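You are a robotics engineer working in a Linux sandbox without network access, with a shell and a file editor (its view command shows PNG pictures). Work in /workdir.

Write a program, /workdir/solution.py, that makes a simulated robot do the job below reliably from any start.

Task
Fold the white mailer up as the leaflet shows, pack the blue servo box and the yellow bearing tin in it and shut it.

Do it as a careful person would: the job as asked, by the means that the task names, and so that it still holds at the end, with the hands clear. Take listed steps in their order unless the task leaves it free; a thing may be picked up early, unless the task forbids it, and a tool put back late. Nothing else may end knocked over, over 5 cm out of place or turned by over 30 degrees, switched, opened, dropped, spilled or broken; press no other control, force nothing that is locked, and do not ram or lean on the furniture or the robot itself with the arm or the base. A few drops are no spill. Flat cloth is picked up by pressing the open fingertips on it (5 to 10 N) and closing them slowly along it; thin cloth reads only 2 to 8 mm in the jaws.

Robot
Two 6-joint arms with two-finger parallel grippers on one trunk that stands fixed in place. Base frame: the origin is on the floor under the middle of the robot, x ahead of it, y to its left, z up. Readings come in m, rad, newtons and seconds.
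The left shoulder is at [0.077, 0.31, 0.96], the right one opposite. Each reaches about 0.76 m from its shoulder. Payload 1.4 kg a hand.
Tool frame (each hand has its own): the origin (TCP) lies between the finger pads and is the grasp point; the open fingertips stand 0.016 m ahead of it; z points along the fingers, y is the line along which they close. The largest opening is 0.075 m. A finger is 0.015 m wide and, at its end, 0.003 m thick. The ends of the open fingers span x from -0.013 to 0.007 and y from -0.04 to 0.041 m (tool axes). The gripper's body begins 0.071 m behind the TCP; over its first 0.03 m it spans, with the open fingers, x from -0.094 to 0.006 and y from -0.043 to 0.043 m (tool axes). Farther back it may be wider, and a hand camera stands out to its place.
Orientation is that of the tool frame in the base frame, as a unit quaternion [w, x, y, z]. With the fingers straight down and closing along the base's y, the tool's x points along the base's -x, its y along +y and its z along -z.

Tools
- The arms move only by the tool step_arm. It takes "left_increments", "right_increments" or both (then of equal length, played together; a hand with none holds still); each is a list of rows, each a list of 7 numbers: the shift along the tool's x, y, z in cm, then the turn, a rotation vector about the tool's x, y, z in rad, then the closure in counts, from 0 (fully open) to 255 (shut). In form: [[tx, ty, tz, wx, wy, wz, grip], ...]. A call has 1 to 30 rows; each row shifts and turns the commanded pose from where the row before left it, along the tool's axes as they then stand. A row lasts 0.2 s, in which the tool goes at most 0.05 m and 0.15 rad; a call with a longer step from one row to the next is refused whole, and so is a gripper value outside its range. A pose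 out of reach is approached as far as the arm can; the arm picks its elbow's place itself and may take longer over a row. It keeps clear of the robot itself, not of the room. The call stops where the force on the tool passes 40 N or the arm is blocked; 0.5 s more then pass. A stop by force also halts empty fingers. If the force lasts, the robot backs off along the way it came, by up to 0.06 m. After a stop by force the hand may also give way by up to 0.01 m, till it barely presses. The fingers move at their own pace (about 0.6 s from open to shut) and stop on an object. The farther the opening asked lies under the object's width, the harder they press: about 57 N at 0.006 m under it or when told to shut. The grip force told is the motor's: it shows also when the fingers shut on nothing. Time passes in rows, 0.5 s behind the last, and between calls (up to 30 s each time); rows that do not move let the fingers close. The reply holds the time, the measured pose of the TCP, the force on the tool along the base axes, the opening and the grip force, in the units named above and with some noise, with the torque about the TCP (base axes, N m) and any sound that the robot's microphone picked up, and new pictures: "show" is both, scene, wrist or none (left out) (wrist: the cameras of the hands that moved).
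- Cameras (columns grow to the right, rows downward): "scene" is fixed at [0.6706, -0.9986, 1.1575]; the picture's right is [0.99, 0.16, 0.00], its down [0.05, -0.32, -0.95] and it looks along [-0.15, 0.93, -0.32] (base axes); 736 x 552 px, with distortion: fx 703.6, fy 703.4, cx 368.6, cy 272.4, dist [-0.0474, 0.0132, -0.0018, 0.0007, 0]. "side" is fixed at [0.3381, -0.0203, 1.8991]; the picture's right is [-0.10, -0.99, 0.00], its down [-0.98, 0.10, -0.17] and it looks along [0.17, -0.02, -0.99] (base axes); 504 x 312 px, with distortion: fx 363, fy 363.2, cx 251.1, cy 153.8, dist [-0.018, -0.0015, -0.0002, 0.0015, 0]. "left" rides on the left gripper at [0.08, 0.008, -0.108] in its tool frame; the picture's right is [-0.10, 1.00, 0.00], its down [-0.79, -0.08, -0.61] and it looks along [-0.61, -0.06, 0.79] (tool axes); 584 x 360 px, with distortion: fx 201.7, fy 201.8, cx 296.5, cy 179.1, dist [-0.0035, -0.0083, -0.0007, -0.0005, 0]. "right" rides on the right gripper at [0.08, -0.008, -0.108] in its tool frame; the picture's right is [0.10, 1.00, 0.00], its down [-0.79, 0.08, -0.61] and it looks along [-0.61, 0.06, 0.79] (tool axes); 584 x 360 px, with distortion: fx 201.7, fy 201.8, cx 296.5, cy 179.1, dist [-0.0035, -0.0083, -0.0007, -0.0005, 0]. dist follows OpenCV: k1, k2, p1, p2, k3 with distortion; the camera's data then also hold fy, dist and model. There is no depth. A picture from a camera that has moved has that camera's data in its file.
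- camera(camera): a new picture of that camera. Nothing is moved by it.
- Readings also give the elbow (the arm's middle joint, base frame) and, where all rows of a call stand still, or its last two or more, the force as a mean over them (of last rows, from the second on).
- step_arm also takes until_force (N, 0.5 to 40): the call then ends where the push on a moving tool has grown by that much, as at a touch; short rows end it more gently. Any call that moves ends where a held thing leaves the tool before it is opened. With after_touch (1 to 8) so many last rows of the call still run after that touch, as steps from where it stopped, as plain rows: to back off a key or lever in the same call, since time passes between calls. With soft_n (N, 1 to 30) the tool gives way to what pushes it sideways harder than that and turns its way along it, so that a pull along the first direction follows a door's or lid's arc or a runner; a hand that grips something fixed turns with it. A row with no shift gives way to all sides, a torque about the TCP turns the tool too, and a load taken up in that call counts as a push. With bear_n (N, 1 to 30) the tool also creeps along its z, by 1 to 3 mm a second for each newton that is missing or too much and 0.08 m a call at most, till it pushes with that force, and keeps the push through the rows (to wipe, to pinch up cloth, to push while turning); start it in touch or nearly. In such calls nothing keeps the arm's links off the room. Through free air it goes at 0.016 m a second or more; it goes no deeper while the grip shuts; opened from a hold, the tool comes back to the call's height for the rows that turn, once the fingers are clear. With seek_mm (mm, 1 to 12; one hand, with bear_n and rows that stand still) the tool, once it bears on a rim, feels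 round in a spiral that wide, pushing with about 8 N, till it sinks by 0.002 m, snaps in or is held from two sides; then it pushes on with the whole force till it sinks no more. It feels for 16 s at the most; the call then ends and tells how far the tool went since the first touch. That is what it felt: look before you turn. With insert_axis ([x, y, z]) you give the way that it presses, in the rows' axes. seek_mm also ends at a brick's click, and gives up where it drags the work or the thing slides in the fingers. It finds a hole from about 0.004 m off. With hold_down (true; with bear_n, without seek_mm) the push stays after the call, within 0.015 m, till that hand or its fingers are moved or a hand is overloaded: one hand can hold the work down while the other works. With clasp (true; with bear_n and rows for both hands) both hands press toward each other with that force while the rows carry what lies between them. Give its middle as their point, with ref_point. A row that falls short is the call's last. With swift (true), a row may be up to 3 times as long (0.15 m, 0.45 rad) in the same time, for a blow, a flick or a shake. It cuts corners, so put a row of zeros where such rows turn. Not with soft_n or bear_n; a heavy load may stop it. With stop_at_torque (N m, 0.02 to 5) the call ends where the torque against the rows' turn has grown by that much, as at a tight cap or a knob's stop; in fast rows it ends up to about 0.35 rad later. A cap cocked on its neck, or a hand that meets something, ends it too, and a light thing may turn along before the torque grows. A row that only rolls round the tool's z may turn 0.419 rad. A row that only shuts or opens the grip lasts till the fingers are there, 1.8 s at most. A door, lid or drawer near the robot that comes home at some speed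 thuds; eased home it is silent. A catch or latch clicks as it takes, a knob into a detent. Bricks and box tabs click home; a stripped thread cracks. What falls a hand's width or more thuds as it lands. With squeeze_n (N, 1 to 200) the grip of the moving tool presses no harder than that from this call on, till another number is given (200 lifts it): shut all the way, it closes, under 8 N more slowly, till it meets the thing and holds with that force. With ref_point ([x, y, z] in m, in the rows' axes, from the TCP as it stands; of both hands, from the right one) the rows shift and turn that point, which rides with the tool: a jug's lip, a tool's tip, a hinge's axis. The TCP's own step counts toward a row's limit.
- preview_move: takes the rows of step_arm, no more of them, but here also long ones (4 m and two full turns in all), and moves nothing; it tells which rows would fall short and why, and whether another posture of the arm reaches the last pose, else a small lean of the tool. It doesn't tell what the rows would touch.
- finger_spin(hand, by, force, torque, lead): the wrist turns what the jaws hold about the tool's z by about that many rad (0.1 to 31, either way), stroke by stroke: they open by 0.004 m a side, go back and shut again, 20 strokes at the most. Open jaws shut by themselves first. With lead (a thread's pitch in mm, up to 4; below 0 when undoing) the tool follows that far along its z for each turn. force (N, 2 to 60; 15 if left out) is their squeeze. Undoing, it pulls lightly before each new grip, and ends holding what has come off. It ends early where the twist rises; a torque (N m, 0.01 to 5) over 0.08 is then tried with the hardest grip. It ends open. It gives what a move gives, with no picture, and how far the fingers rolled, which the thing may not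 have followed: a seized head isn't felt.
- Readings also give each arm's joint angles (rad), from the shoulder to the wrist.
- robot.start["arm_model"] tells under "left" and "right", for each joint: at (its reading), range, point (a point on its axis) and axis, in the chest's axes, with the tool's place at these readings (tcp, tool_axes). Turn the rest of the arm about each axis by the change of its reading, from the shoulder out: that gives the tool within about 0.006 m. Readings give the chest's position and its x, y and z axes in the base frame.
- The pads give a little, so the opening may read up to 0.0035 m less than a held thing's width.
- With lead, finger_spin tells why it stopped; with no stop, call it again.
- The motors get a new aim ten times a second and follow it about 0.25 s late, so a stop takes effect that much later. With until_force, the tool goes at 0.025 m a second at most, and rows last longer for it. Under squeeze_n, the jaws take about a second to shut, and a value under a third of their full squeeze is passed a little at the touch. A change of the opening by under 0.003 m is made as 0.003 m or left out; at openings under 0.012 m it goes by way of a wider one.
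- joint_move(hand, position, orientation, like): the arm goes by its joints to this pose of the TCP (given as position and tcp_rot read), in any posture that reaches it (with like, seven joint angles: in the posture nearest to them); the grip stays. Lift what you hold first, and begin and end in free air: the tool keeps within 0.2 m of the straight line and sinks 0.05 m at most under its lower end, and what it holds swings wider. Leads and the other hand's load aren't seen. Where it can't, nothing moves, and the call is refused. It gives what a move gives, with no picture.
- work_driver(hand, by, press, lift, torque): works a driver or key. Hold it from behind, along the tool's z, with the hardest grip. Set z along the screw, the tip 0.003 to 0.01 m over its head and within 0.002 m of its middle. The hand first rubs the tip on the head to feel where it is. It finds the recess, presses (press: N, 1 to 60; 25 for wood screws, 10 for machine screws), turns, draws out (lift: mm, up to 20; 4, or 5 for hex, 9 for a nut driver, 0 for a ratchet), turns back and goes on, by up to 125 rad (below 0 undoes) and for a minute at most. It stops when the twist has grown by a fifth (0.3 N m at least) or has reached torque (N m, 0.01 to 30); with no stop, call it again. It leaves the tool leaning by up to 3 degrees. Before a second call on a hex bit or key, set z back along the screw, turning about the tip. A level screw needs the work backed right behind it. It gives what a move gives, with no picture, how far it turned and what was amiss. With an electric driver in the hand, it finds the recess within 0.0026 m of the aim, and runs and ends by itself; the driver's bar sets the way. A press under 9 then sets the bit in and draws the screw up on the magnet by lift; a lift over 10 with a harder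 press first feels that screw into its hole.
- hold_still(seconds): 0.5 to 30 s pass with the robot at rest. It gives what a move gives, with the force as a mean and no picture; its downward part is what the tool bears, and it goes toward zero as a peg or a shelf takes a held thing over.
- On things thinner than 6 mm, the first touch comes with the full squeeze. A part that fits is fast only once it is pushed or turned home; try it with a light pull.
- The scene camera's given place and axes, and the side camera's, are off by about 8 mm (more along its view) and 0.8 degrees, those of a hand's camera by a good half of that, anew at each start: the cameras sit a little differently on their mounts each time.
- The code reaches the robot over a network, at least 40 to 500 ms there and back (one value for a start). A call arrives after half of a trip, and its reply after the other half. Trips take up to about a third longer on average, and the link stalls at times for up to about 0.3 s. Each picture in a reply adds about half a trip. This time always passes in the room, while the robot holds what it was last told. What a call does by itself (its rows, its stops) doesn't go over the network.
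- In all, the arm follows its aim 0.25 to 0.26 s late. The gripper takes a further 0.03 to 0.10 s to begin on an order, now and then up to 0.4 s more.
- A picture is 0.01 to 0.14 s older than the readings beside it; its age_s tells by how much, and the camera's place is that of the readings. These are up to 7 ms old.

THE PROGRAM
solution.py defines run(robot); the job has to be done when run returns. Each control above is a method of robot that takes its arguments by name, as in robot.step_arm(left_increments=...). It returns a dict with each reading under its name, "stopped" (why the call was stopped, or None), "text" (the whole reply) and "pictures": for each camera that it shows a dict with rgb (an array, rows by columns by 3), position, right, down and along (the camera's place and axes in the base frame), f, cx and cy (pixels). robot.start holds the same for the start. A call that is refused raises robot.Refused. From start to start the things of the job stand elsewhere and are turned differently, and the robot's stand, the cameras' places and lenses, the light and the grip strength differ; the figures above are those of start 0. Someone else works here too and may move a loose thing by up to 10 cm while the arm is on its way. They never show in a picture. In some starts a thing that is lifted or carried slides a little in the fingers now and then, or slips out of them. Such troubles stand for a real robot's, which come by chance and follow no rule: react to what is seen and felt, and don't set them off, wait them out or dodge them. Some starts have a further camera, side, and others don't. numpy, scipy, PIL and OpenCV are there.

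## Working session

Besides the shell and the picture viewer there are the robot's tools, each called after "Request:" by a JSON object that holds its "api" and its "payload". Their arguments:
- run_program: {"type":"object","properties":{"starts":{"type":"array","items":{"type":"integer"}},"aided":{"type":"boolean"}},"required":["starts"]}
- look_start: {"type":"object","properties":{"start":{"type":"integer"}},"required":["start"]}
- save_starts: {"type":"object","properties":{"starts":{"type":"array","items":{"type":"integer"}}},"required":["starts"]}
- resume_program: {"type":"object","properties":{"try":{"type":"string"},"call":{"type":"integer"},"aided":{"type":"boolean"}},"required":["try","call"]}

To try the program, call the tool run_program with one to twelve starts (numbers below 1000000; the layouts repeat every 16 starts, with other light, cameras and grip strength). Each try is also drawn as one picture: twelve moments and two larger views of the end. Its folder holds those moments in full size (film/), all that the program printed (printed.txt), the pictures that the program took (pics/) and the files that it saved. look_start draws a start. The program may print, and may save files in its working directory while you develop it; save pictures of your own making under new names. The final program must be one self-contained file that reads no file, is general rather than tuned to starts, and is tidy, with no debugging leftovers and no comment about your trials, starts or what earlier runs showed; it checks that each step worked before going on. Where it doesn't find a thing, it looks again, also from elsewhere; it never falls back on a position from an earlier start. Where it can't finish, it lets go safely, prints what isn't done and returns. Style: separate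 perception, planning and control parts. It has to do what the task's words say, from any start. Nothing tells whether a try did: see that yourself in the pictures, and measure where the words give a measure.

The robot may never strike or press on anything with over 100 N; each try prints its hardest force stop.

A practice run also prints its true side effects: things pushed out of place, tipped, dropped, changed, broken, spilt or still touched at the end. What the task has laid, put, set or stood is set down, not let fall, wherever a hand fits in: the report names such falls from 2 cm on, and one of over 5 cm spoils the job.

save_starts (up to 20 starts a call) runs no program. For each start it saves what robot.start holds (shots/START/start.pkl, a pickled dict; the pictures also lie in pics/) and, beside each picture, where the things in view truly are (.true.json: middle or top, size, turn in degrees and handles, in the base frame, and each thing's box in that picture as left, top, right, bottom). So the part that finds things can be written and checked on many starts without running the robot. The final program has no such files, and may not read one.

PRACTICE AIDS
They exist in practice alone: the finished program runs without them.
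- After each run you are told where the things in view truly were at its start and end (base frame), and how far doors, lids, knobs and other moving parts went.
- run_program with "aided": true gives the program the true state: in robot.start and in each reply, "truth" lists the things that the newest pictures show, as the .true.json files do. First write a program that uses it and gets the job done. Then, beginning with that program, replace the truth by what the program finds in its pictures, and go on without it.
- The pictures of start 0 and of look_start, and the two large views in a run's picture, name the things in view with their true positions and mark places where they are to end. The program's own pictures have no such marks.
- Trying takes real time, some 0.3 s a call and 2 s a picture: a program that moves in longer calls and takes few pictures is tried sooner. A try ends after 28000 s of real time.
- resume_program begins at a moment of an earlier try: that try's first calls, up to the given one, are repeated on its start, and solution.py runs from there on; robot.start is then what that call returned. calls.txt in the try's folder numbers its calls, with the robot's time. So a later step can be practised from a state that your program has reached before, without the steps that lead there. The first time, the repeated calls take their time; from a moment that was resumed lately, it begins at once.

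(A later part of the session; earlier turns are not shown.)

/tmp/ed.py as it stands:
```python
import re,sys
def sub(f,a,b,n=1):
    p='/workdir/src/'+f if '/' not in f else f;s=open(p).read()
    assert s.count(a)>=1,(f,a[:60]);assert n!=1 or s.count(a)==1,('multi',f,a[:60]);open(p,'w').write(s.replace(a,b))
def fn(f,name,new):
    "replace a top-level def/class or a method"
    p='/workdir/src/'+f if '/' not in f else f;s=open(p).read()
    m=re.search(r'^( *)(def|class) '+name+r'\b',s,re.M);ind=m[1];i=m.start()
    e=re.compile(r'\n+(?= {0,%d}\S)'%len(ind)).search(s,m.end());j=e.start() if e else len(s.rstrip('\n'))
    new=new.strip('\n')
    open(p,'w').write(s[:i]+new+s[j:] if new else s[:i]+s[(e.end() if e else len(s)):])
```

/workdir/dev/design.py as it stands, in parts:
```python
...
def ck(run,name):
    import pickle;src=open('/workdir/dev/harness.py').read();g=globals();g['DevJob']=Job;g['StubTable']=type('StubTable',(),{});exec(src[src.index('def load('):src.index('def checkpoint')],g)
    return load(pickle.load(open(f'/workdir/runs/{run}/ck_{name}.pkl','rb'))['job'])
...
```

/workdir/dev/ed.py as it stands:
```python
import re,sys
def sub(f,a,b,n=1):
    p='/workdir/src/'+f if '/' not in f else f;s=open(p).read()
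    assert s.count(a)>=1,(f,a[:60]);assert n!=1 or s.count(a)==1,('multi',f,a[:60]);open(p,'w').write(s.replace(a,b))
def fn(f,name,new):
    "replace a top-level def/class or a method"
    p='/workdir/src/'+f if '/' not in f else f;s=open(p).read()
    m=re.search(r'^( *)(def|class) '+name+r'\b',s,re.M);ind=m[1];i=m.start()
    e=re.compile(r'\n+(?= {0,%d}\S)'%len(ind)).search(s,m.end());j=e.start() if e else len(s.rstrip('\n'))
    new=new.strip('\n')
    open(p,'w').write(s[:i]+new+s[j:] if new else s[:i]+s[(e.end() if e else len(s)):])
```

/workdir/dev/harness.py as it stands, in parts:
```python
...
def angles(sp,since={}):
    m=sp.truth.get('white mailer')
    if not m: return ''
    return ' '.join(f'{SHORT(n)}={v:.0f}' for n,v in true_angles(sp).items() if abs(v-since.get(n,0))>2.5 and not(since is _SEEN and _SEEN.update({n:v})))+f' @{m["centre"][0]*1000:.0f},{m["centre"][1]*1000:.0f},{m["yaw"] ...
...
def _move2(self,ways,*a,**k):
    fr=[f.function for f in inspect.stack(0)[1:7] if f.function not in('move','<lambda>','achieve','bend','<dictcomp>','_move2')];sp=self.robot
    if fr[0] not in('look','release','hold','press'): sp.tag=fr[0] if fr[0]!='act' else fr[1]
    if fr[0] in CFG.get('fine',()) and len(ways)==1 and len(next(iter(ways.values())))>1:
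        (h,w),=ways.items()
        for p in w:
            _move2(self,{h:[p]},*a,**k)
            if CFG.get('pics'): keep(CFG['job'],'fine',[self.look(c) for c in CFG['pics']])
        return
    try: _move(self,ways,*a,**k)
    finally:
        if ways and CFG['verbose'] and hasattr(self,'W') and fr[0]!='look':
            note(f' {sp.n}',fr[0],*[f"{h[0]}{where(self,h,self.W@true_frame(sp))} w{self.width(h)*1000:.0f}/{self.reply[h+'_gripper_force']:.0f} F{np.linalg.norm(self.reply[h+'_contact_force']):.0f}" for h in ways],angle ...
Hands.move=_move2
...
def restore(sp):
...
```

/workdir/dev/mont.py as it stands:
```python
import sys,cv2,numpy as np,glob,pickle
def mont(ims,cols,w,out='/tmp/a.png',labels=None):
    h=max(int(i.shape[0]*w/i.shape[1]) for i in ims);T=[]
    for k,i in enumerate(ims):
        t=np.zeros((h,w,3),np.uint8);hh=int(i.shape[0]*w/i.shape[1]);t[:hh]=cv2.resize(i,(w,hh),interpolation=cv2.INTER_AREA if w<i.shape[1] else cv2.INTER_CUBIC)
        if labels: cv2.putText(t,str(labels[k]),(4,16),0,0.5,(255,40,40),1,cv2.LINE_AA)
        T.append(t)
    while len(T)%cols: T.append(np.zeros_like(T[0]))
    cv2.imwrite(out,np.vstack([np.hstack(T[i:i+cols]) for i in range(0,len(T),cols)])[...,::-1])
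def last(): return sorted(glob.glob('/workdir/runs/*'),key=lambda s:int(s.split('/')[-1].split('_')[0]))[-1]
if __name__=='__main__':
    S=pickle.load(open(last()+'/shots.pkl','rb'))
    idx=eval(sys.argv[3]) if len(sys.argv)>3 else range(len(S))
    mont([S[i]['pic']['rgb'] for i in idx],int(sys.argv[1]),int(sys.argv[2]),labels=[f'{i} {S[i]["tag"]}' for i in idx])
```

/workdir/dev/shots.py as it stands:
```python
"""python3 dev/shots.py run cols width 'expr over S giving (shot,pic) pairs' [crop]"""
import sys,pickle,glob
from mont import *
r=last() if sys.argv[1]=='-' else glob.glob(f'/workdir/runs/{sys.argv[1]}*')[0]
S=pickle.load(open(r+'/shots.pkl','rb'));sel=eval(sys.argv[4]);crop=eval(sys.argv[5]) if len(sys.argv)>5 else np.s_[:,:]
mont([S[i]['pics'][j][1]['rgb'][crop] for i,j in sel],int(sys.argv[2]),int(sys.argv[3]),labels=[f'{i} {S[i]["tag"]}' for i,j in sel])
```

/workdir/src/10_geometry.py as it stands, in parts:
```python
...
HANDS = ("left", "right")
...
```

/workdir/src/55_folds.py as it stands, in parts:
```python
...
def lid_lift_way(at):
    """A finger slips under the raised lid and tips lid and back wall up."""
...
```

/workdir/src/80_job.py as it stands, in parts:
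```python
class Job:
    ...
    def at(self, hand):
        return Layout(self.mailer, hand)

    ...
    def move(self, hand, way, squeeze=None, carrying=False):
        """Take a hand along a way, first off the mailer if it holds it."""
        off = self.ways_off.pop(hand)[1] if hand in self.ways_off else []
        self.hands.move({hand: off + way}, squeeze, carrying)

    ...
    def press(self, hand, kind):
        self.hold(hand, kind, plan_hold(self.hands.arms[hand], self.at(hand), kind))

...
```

```bash
cd /workdir/dev; python3 - <<'E'
from ed import *
sub('/workdir/dev/harness.py','''for h in ways],angles(sp,_SEEN))''','''for h in (HANDS if CFG.get('both') else ways)],angles(sp,_SEEN))''')
E
cat > x1.py <<'E'
CFG.update(verbose=True,fine=('lift_lid',),both=True,pics=('scene',))
def main(sp):
    job,name=restore(sp);CFG['job']=job
    def lift_lid():
        job.press("right", "beside the lid's swing");job.move("left", lid_lift_way(job.at("left")))
    lift_lid()
E
cd ..; dev/mk dev/x1.py; grep -A0 -E "^ *13[0-3] " runs/108_start27/calls.txt | cut -c1-200; dev/seg 108_start23 left shut 150 "gather|^find|LOOK" | head -32
```

```text
130 319.4 s step_arm
131 326.1 s step_arm
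132 328.3 s step_arm
133 330.9 s step_arm
## 108_start23
 293 hold l[-33 7 10] w0/46 F19 L=-2 @433,-3,-96
 296 roll r[87 -15 19] w26/3 F7 RFE=90 RBE=90 ROW=90 RWT=99 RIW=59
 297 roll r[94 -17 20] w9/34 F5 RWT=73 RIW=108
 #298 left hand out of reach, row 8 (row 8: the arm would meet the other arm; short by 0.006 m and 0.0 rad)
 #299 left hand out of reach, row 1 (row 1: the arm would meet the other arm; short by 0.035 m and 0.017 rad)
 299 release l[-33 -17 74] w0/46 F3
 300 back_off l[-69 -27 167] w20/0 F2
 301 back_off r[107 -25 92] w75/0 F2 RWT=77 RIW=102
== right call 307 t=786
 312 pick l[-419 -68 94] w74/0 F2
 314 pick l[-418 -70 8] w46/16 F1
 315 act l[-38 -7 11] w46/18 F5
 316 act l[-36 -53 105] w55/0 F4
 330 pick r[422 -4 88] w75/0 F2
 #332 row 10 (right hand): the force on the tool passed its limit at 40 N 
 332 pick r[422 -6 6] w75/0 F1
 333 back_off l[-241 -30 222] w20/0 F2
 334 back_off r[387 -24 96] w75/0 F3
 344 pick r[419 2 92] w75/0 F2
 346 pick r[419 1 6] w48/16 F3
 348 act r[36 -7 7] w48/17 F5
 349 act r[33 -50 102] w58/0 F4 @433,-2,-96
== pack call 359 t=863
 360 hold l[-64 59 117] w2/60 F4 L=1 LLW=2 @431,-4,-95
 363 crease_tuck r[178 34 201] w30/0 F5 TF=36 RWT=80 RIW=100 @431,-5,-95
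 369 hold r[48 56 118] w8/24 F3 RLW=172 @429,-3,-95
 371 hold l[-48 57 119] w8/16 F3 LLW=172 @428,-5,-95
 372 release r[184 -39 139] w21/0 F3 RLW=103 @432,-9,-92
 #378 row 15 (right hand): the held thing left the tool
 379 close r[51 46 158] w35/1 F6 TF=110 @433,-9,-93
 380 release l[-189 -31 140] w23/0 F2 L=6 TF=113 LLW=103
```

Request:
{"api": "resume_program", "payload": {"try": "108_start27", "call": 128, "aided": true}}

```text
start 27: the program ran to its end; ended at 344 s after 28 calls; force stops 0; side effects: parcel is still touched; picture: runs/109_start27/film.png
truly, at the start (base frame, m): white mailer middle [0.434, -0.181, 0.741], turned -91.0 degrees; blue servo box middle [0.511, 0.228, 0.75], turned -123.0 degrees; white mailer inside top [0.438, -0.181, 0.743], turned -91.0 degrees; yellow bearing tin middle [0.492, -0.456, 0.748], turned 34.0 degrees; white mailer right front ear middle [0.347, -0.3, 0.741], turned to -0.0 degrees (shut 90.0, open 0.0); white mailer right inner wall middle [0.431, -0.374, 0.741], turned to 0.0 degrees (shut 90.0, open 0.0); white mailer right wall top middle [0.432, -0.342, 0.741], turned to 0.0 degrees (shut 90.0, open 0.0); white mailer right outer wall middle [0.432, -0.309, 0.741], turned to -0.0 degrees (shut 90.0, open 0.0)
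truly, at the end (base frame, m): white mailer middle [0.406, -0.004, 0.741], turned -96.0 degrees; blue servo box middle [0.506, 0.42, 0.75], turned -165.0 degrees; white mailer inside top [0.41, -0.005, 0.743], turned -96.0 degrees; yellow bearing tin middle [0.492, -0.456, 0.748], turned 34.0 degrees; white mailer right outer wall middle [0.391, -0.132, 0.742], turned to 0.7 degrees (shut 90.0, open 0.0); white mailer right front ear middle [0.312, -0.114, 0.756], turned to 0.1 degrees (shut 90.0, open 0.0); white mailer right wall top middle [0.388, -0.164, 0.742], turned to -0.0 degrees (shut 90.0, open 0.0); white mailer left lid wing middle [0.532, 0.09, 0.84], turned to 14.6 degrees (shut 90.0, open 0.0); white mailer right back ear middle [0.464, -0.132, 0.765], turned to -1.3 degrees (shut 90.0, open 0.0); white mailer front wall middle [0.324, 0.005, 0.756], turned to 30.3 degrees (shut 90.0, open 0.0); white mailer right inner wall middle [0.384, -0.194, 0.754], turned to 23.4 degrees (shut 90.0, open 0.0); white mailer left back ear middle [0.491, 0.107, 0.765], turned to -0.0 degrees (shut 90.0, open 0.0); white mailer back wall middle [0.478, -0.013, 0.766], turned to 56.2 degrees (shut 90.0, open 0.0); white mailer left inner wall middle [0.427, 0.183, 0.757], turned to 30.1 degrees (shut 90.0, open 0.0); white mailer left wall top middle [0.424, 0.155, 0.742], turned to 0.7 degrees (shut 90.0, open 0.0); white mailer right lid wing middle [0.512, -0.126, 0.837], turned to 0.1 degrees (shut 90.0, open 0.0)
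truly, parts that move: white mailer right front ear turns from 90 (shut) to 0 (open) degrees: -0 at the start, -0 to 0.1 on the way, 0.1 at the end; white mailer right inner wall turns from 90 (shut) to 0 (open) degrees: 0 at the start, -0.4 to 49.6 on the way, 23.4 at the end; white mailer right wall top turns from 90 (shut) to 0 (open) degrees: 0 at the start, 0 to 0.8 on the way, -0 at the end; white mailer right outer wall turns from 90 (shut) to 0 (open) degrees: -0 at the start, -0.1 to 3.6 on the way, 0.7 at the end; white mailer front wall turns from 90 (shut) to 0 (open) degrees: 0 at the start, 0 to 38.9 on the way, 30.3 at the end; white mailer right back ear turns from 90 (shut) to 0 (open) degrees: 0 at the start, -1.3 to 0.1 on the way, -1.3 at the end; white mailer back wall turns from 90 (shut) to 0 (open) degrees: -0 at the start, -0.2 to 112 on the way, 56.2 at the end; white mailer left front ear turns from 90 (shut) to 0 (open) degrees: -0 at the start, -0 to 0.6 on the way, 0 at the end
```

```bash
cd /workdir; dev/lg 1 130 "gather|left the tool"; cd dev; python3 shots.py - 3 420 "[(i,0) for i in range(len(S))][4:][:6]" "np.s_[100:450,120:560]"
```

```text
#### 109_start27
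resumed /workdir/runs/108_start27/ck_tip.pkl 0.001
 130 hold l[-189 -27 139] w0/24 F2 r[71 -7 8] w0/18 F20 BW=19 @397,-1,-92
 131 lift_lid l[-164 178 75] w0/23 F10 r[71 -7 8] w0/18 F20 @397,-1,-92
 133 lift_lid l[-164 181 18] w0/24 F9 r[71 -7 8] w0/18 F21 @397,-1,-92
 135 lift_lid l[-115 179 15] w0/23 F5 r[71 -8 8] w0/18 F21 @398,-1,-92
 137 lift_lid l[-109 172 31] w0/23 F3 r[71 -8 8] w0/18 F20 BW=26 LLW=7 @401,-2,-94
 139 lift_lid l[-94 154 56] w0/24 F11 r[71 -8 8] w0/18 F19 BW=32 LLW=32 @406,-4,-97
 141 lift_lid l[-86 131 82] w0/23 F3 r[70 -8 8] w0/19 F21 BW=48 L=5 @406,-5,-97 tilt 2
 143 lift_lid l[-84 94 105] w0/23 F5 r[70 -8 9] w0/18 F21 BW=71 LLW=20 @406,-5,-97 tilt 2
 145 lift_lid l[-71 56 119] w0/23 F8 r[70 -9 8] w0/18 F20 BW=93 LLW=14 @405,-5,-96
 147 lift_lid l[-66 15 117] w0/23 F5 r[71 -8 8] w0/18 F21 BW=112 @405,-4,-96
 149 lift_lid l[-65 52 127] w0/23 F5 r[71 -8 8] w0/19 F21 BW=94 @405,-4,-96
 151 lift_lid l[-69 94 117] w0/23 F8 r[71 -8 8] w0/18 F18 BW=78 @405,-4,-96
 153 lift_lid l[-72 131 90] w0/24 F7 r[71 -9 8] w0/18 F20 BW=64 L=2 @406,-4,-96
 155 lift_lid l[-182 123 87] w0/23 F2 r[71 -9 8] w0/18 F20 BW=56 @406,-4,-96
END FW=30 BW=56 LLW=15 LIW=30 RIW=23 @406,-4,-96 calls 156 real 39 from 21:26:13
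```

View /tmp/a.png

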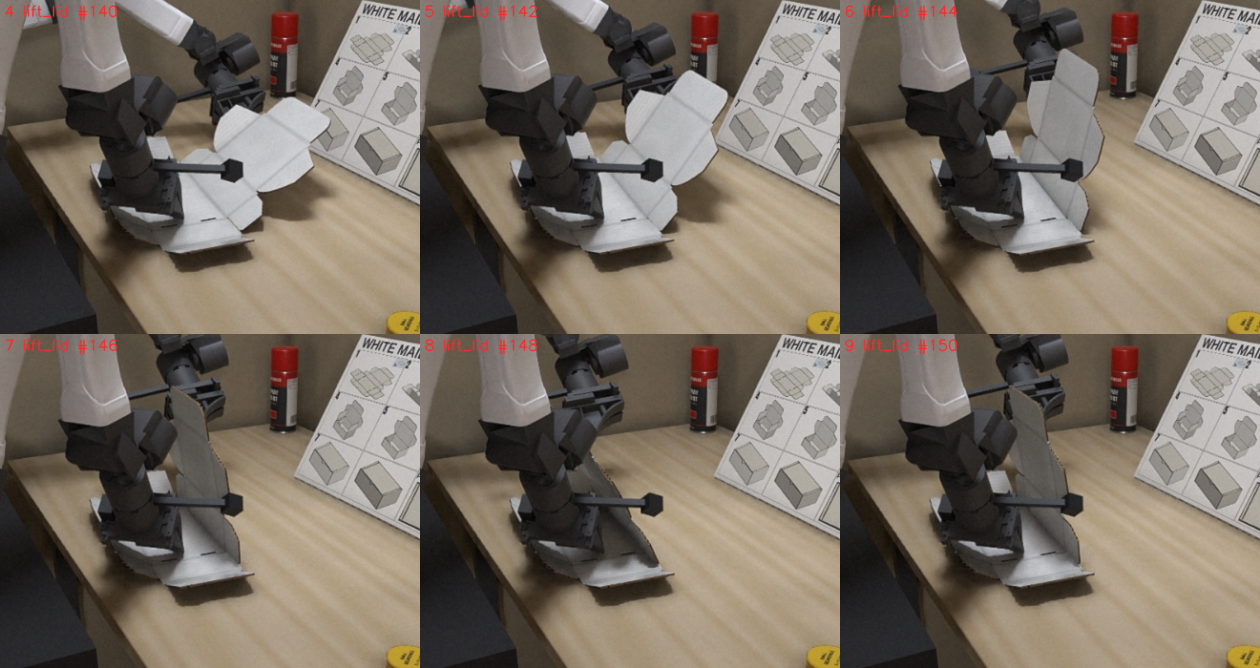

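```bash
cd /workdir; wc -l src/*.py dev/harness.py; cat src/80_job.py
```

```text
  111 src/10_geometry.py
  135 src/20_arm.py
  123 src/30_mailer.py
  198 src/40_perception.py
  169 src/50_planning.py
  494 src/55_folds.py
  176 src/60_control.py
   95 src/70_survey.py
  323 src/80_job.py
  122 dev/harness.py
 1946 total
class Job:
    """The steps of the job, each checked by sight, touch or sound and tried again if it failed."""

    def __init__(self, robot):
        self.hands = Hands(robot)
        self.ways_off, self.places = {}, {}
        self.mailer = self.table = None

    def at(self, hand):
        return Layout(self.mailer, hand)

    def ready(self, hand):
        """The hand's resting place beside the mailer; beside where it belongs, if it lies far off."""
        place = on_table(*np.clip(self.mailer.place[:2, 3], (0.37, -0.06), (0.44, 0.06)),
                         np.clip(wrap(yaw_of(self.mailer.place) + np.pi / 2), -0.15, 0.15) - np.pi / 2)
        return ready_way(Layout(Mailer(place), hand))

    def move(self, hand, way, squeeze=None, carrying=False):
        """Take a hand along a way, first off the mailer if it holds it."""
        off = self.ways_off.pop(hand)[1] if hand in self.ways_off else []
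        self.hands.move({hand: off + way}, squeeze, carrying)

    def hold(self, hand, kind, ways, squeeze=None):
        """Put a hand on the mailer, unless it holds it in this way already."""
        if self.ways_off.get(hand, (None,))[0] != kind:
            self.move(hand, ways[0], squeeze)
            self.ways_off[hand] = (kind, ways[1])

    def press(self, hand, kind):
        self.hold(hand, kind, plan_hold(self.hands.arms[hand], self.at(hand), kind))

    def release(self, *hands):
        self.hands.move({hand: self.ways_off.pop(hand)[1] + [self.ready(hand)]
                         for hand in hands if hand in self.ways_off})

    def back_off(self):
        """Loosen the jaws and draw both hands back from whatever they touch."""
        for hand in sorted(HANDS, key=lambda hand: hand in self.ways_off):
            here = Way(self.hands.tool(hand), min(self.hands.width(hand) + 0.02, OPENING), rest=2)
            ways = [[here, withdrawn(here, far, step=0.015), raised(withdrawn(here, far), 30)] for far in (70, 40, 15)]
            if hand in self.ways_off:
                ways.insert(0, self.ways_off.pop(hand)[1])
            for way in ways:
                try:
                    self.move(hand, way)
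                    break
                except Hindered:
                    continue

    def gather(self):
        """Bring the free hands to their places beside the mailer."""
        for _ in range(2):
            try:
                free = [hand for hand in HANDS if hand not in self.ways_off]
                return self.hands.move({hand: [self.ready(hand).tool, self.ready(hand)] for hand in free})
            except Hindered:
                self.back_off()

    def look(self):
        """Bring the mailer's place and angles up to date, seen from the free hands and the room."""
        self.gather()
        self.mailer = self.sense([self.hands.look(camera) for camera in self.hands.cameras if camera not in self.ways_off])

    def achieve(self, goal, done, act, tries=3, check=None):
        """Act, and look what came of it, till a goal is reached."""
        for _ in range(tries):
            if done():
                return
            try:
                act()
            except Hindered as reason:
                print(f"While {goal}: {reason}.")
                self.back_off()
            (check or self.look)()
        if not done():
            raise Unfinished(goal)

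    def bend(self, crease, least, act, tries=3):
        self.achieve(f"folding the {crease}", lambda: self.mailer.angles[crease] >= least, act, tries)

    # ---- making room

    def shift(self, thing):
        """Take a thing out of the hands' way, to where it can be picked up for packing."""
        def check():
            self.hands.move({hand: park_pose(hand) for hand in HANDS})
            self.places[thing] = self.find(thing)

        def act():
            grip, lean = self.pick(hand, thing, (PACKING_LEAN, 15, 0, 45))
            carry, off = shift_ways(thing, grip, goal @ grasp_for(thing, lean))
            self.move(hand, carry, carrying=True)
            self.move(hand, off)

        check()
        hand = "left" if self.places[thing][1, 3] > 0 else "right"
        goal = parking(self.hands.arms[hand], thing, self.places[thing], self.mailer, self.table)
        self.achieve(f"moving the {thing.name} aside", lambda: gap(self.places[thing], goal)[0] < 0.025, act, 5, check)

    def pick(self, hand, thing, leans):
        """Grip a thing, once a look from above has shown that it lies where it was seen."""
        for _ in range(4):
            seen = self.places[thing]
            self.move(hand, pick_way(plan_pick(self.hands.arms[hand], thing, seen, leans)[0])[:1])
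            self.places[thing] = self.find(thing, hand)
            if gap(seen, self.places[thing])[0] < 0.02:
                break
        grip, lean = plan_pick(self.hands.arms[hand], thing, self.places[thing], leans, self.hands.goal[hand].tool)
        self.move(hand, pick_way(grip), squeeze=20)
        if not self.hands.grips(hand, thing.size[1] - 0.001, 0.005):
            raise Hindered(f"the {thing.name} is not in the jaws")
        return grip, lean

    def place_mailer(self, goal, slack):
        """Slide the mailer to where the hands can work on it."""
        def near():
            off = inverse(goal) @ self.mailer.place
            return (np.abs([*(1000 * off[:2, 3]), deg(yaw_of(off))]) < slack).all()

        def slide():
            self.release(*HANDS)
            end = goal
            if self.mailer.angles["back wall"] < 45:
                ways, end = plan_slide(self.hands.arms, self.mailer, goal, self.table)
                self.hands.move({hand: way[:-3] for hand, way in ways.items()}, squeeze=30)
                self.hands.settle(*HANDS)
                self.hands.move({hand: way[-3:] for hand, way in ways.items()})
            else:
                hand = max(HANDS, key=lambda hand: min(ease(self.hands.arms[hand], lid_hold_way(self.at(hand))[0]), 1))
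                self.hold(hand, "lid", lid_hold_way(self.at(hand)), 200)
                on, off = lid_hold_way(Layout(Mailer(goal, self.mailer.angles), hand))
                self.hands.move({hand: Way(on[-1].tool, 0, step=0.01, rest=2)})
                self.hands.settle(hand)
                self.ways_off[hand] = ("lid", off)
                self.release(hand)
            self.mailer = Mailer(end, self.mailer.angles)

        self.achieve("sliding the mailer into reach", near, slide, tries=7)

    def keep_in_reach(self):
        self.place_mailer(work_place(self.table, 0.405), (23, 22, 6))

    # ---- folding

    def score(self, hand):
        """Bend an inner wall of the flat blank up a little, so that a finger gets under it."""
        def act():
            self.place_mailer(work_place(self.table, 0.39, 0.085, 0.28), (30, 22, 8))
            self.move(hand, plan_score(self.hands.arms[hand], self.at(hand)), 8)

        self.achieve(f"bending up the {hand} inner wall", lambda: self.at(hand).angle("inner wall") >= 17, act, tries=6)

    def tip(self, wall):
        """Bend a wall's crease a little, so that a finger gets under the wall."""
        def act():
            grip, up, off = plan_tipping(self.hands.arms["left"], self.at("left"), wall)
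            self.press("right", wall)
            self.move("left", grip + up, 30)
            self.release("right")
            self.move("left", off)

        self.bend(wall, 15, act)

    def raise_walls(self):
        def lift_lid():
            self.press("right", "beside the lid's swing")
            self.move("left", lid_lift_way(self.at("left")))

        def back_wall():
            if self.mailer.place[0, 3] < 0.345:
                self.place_mailer(work_place(self.table, 0.36), (14, 45, 12))
            self.press("right", "on the side flap")
            self.move("left", back_wall_way(self.at("left")))
            self.release("right")

        def front_wall():
            self.place_mailer(work_place(self.table, 0.41), (16, 13, 5))
            self.press("right", "behind the front wall's swing")
            self.move("left", plan_front_wall(self.hands.arms["left"], self.at("left")))

        self.bend("back wall", 45, lift_lid)
        self.bend("back wall", 76, back_wall)
        self.bend("front wall", 72, front_wall)

    def fold_ears(self, hand, least=70):
        def act():
            self.steady(OTHER[hand])
            at = self.at(hand)
            for ear in open_ears():
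                self.move(hand, ear_way(at, ear))

        def open_ears():
            return [ear for ear in ("front ear", "back ear") if self.at(hand).angle(ear) < least]

        self.achieve(f"folding the {hand} ears", lambda: not open_ears(), act)

    def stands(self, hand):
        """Whether a side wall is rolled over and stays so."""
        return self.at(hand).angle("outer wall") > 80 and self.at(hand).angle("wall top") + self.at(hand).angle("inner wall") > 160

    def steady(self, hand):
        """Hold the mailer down with one hand while the other works."""
        self.keep_in_reach()
        self.release(OTHER[hand])
        if self.ways_off.get(hand, (None,))[0] != "behind the front wall's swing":
            self.press(hand, "on the floor")

    def raise_side(self, hand):
        """Bend the creases of an outer wall so that it stays half up, where the ears cannot jam it."""
        def lift():
            self.steady(OTHER[hand])
            self.move(hand, side_lift_way(self.at(hand)), 12)

        def crease():
            self.achieve(f"lifting the {hand} side flap", lambda: inner_wall_slope(self.at(hand)) > 48, lift)
            self.steady(OTHER[hand])
            grip, bending, off = ridge_crease_way(self.at(hand))
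            self.move(hand, grip, 22)
            self.move(hand, bending + off, 50)

        def stand_up():
            self.steady(OTHER[hand])
            self.move(hand, side_raise_way(self.at(hand)) + side_yield_way(self.at(hand)), 10)

        if self.at(hand).angle("wall top") < 20:
            self.bend(f"{hand} outer wall", 20, lift)
        self.bend(f"{hand} wall top", 42, crease, tries=5)
        self.bend(f"{hand} outer wall", 35, stand_up)

    def lock_side(self, hand):
        """Roll an inner wall over the ears and work it down till both its tabs have clicked."""
        def roll():
            self.steady(OTHER[hand])
            at, self.hands.clicks = self.at(hand), 0
            if not self.stands(OTHER[hand]):
                self.move(hand, upright_way(at) + [self.ready(hand)])
            self.move(hand, side_raise_way(at) + side_roll_way(at), 10)
            squeezing, tipping = side_lock_way(at)
            self.ways_off[hand] = ("side wall", side_leave_way(at))
            for _ in range(9):
                home = self.hands.clicks >= 2
                self.hands.move({hand: squeezing}, 35)
                if not self.hands.grips(hand, 3 * BOARD + 0.001, 0.004):
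                    raise Hindered("the double wall is not in the jaws")
                self.release(OTHER[hand])
                self.hands.move({hand: tipping})
                if home:
                    break
            self.release(hand)

        self.achieve(f"locking the {hand} side wall", lambda: self.stands(hand), roll)

    def pack(self, thing):
        def check():
            self.look()
            self.places[thing] = self.find(thing)

        def act():
            self.keep_in_reach()
            self.release(*HANDS)
            hand = "left" if self.places[thing][1, 3] > self.mailer.place[1, 3] else "right"
            taken = [footprint(other, self.places[other], self.mailer) for other in THINGS if other is not thing]
            grip, _ = self.pick(hand, thing, (PACKING_LEAN, 20))
            carry, off = pack_ways(self.mailer, hand, thing, grip, free_slot(thing, np.vstack(taken)))
            self.move(hand, carry, carrying=True)
            self.move(hand, off)

        self.release(*HANDS)
        self.places[thing] = self.find(thing)
        self.achieve(f"packing the {thing.name}", lambda: lies_inside(thing, self.places[thing], self.mailer), act, 5, check)

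    def shut(self):
        def crease_tuck():
            self.keep_in_reach()
            self.hold("left", "lid", lid_hold_way(self.at("left")), 200)
            self.move("right", tuck_crease_way(self.at("right")), 200)

        def wings():
            self.hold("left", "lid", lid_hold_way(self.at("left")), 200)
            self.hold("right", "wing", wing_way(self.at("right")), 12)
            self.hold("left", "wing", wing_way(self.at("left")), 12)
            self.release("right")

        def close():
            self.hold("left", "wing", wing_way(self.at("left")), 12)
            self.move("right", tuck_way(self.at("right")), 10)
            self.release("left")
            self.move("right", shut_way(self.at("right")))

        self.bend("tuck flap", 25, crease_tuck)
        self.achieve("folding the lid's wings", lambda: min(self.at(h).angle("lid wing") for h in HANDS) >= 92, wings)
        self.achieve("shutting the lid", lambda: self.mailer.angles["lid"] >= 85, close, tries=1)

    def steps(self):
        def start():
            place, views = survey(self.hands)
            self.mailer, self.table = Mailer(place), self.map_table(views)

        def prepare():
            for thing in THINGS:
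                self.shift(thing)
            self.look()
            self.place_mailer(work_place(self.table, 0.39, 0.085, 0.28), (20, 10, 4))

        def score():
            self.score("right")
            self.score("left")

        def tip():
            self.tip("front wall")
            self.place_mailer(work_place(self.table, 0.39, behind=0.28), (20, 20, 6))
            self.tip("back wall")

        def pack():
            for thing in THINGS:
                self.pack(thing)

        return [("survey", start), ("prepare", prepare), ("score", score), ("tip", tip), ("walls", self.raise_walls),
                ("ears", lambda: [self.fold_ears(hand) for hand in HANDS]),
                ("sides", lambda: [self.raise_side(hand) for hand in ("right", "left")]),
                ("left", lambda: self.lock_side("left")), ("right", lambda: self.lock_side("right")), ("pack", pack), ("shut", self.shut)]
```

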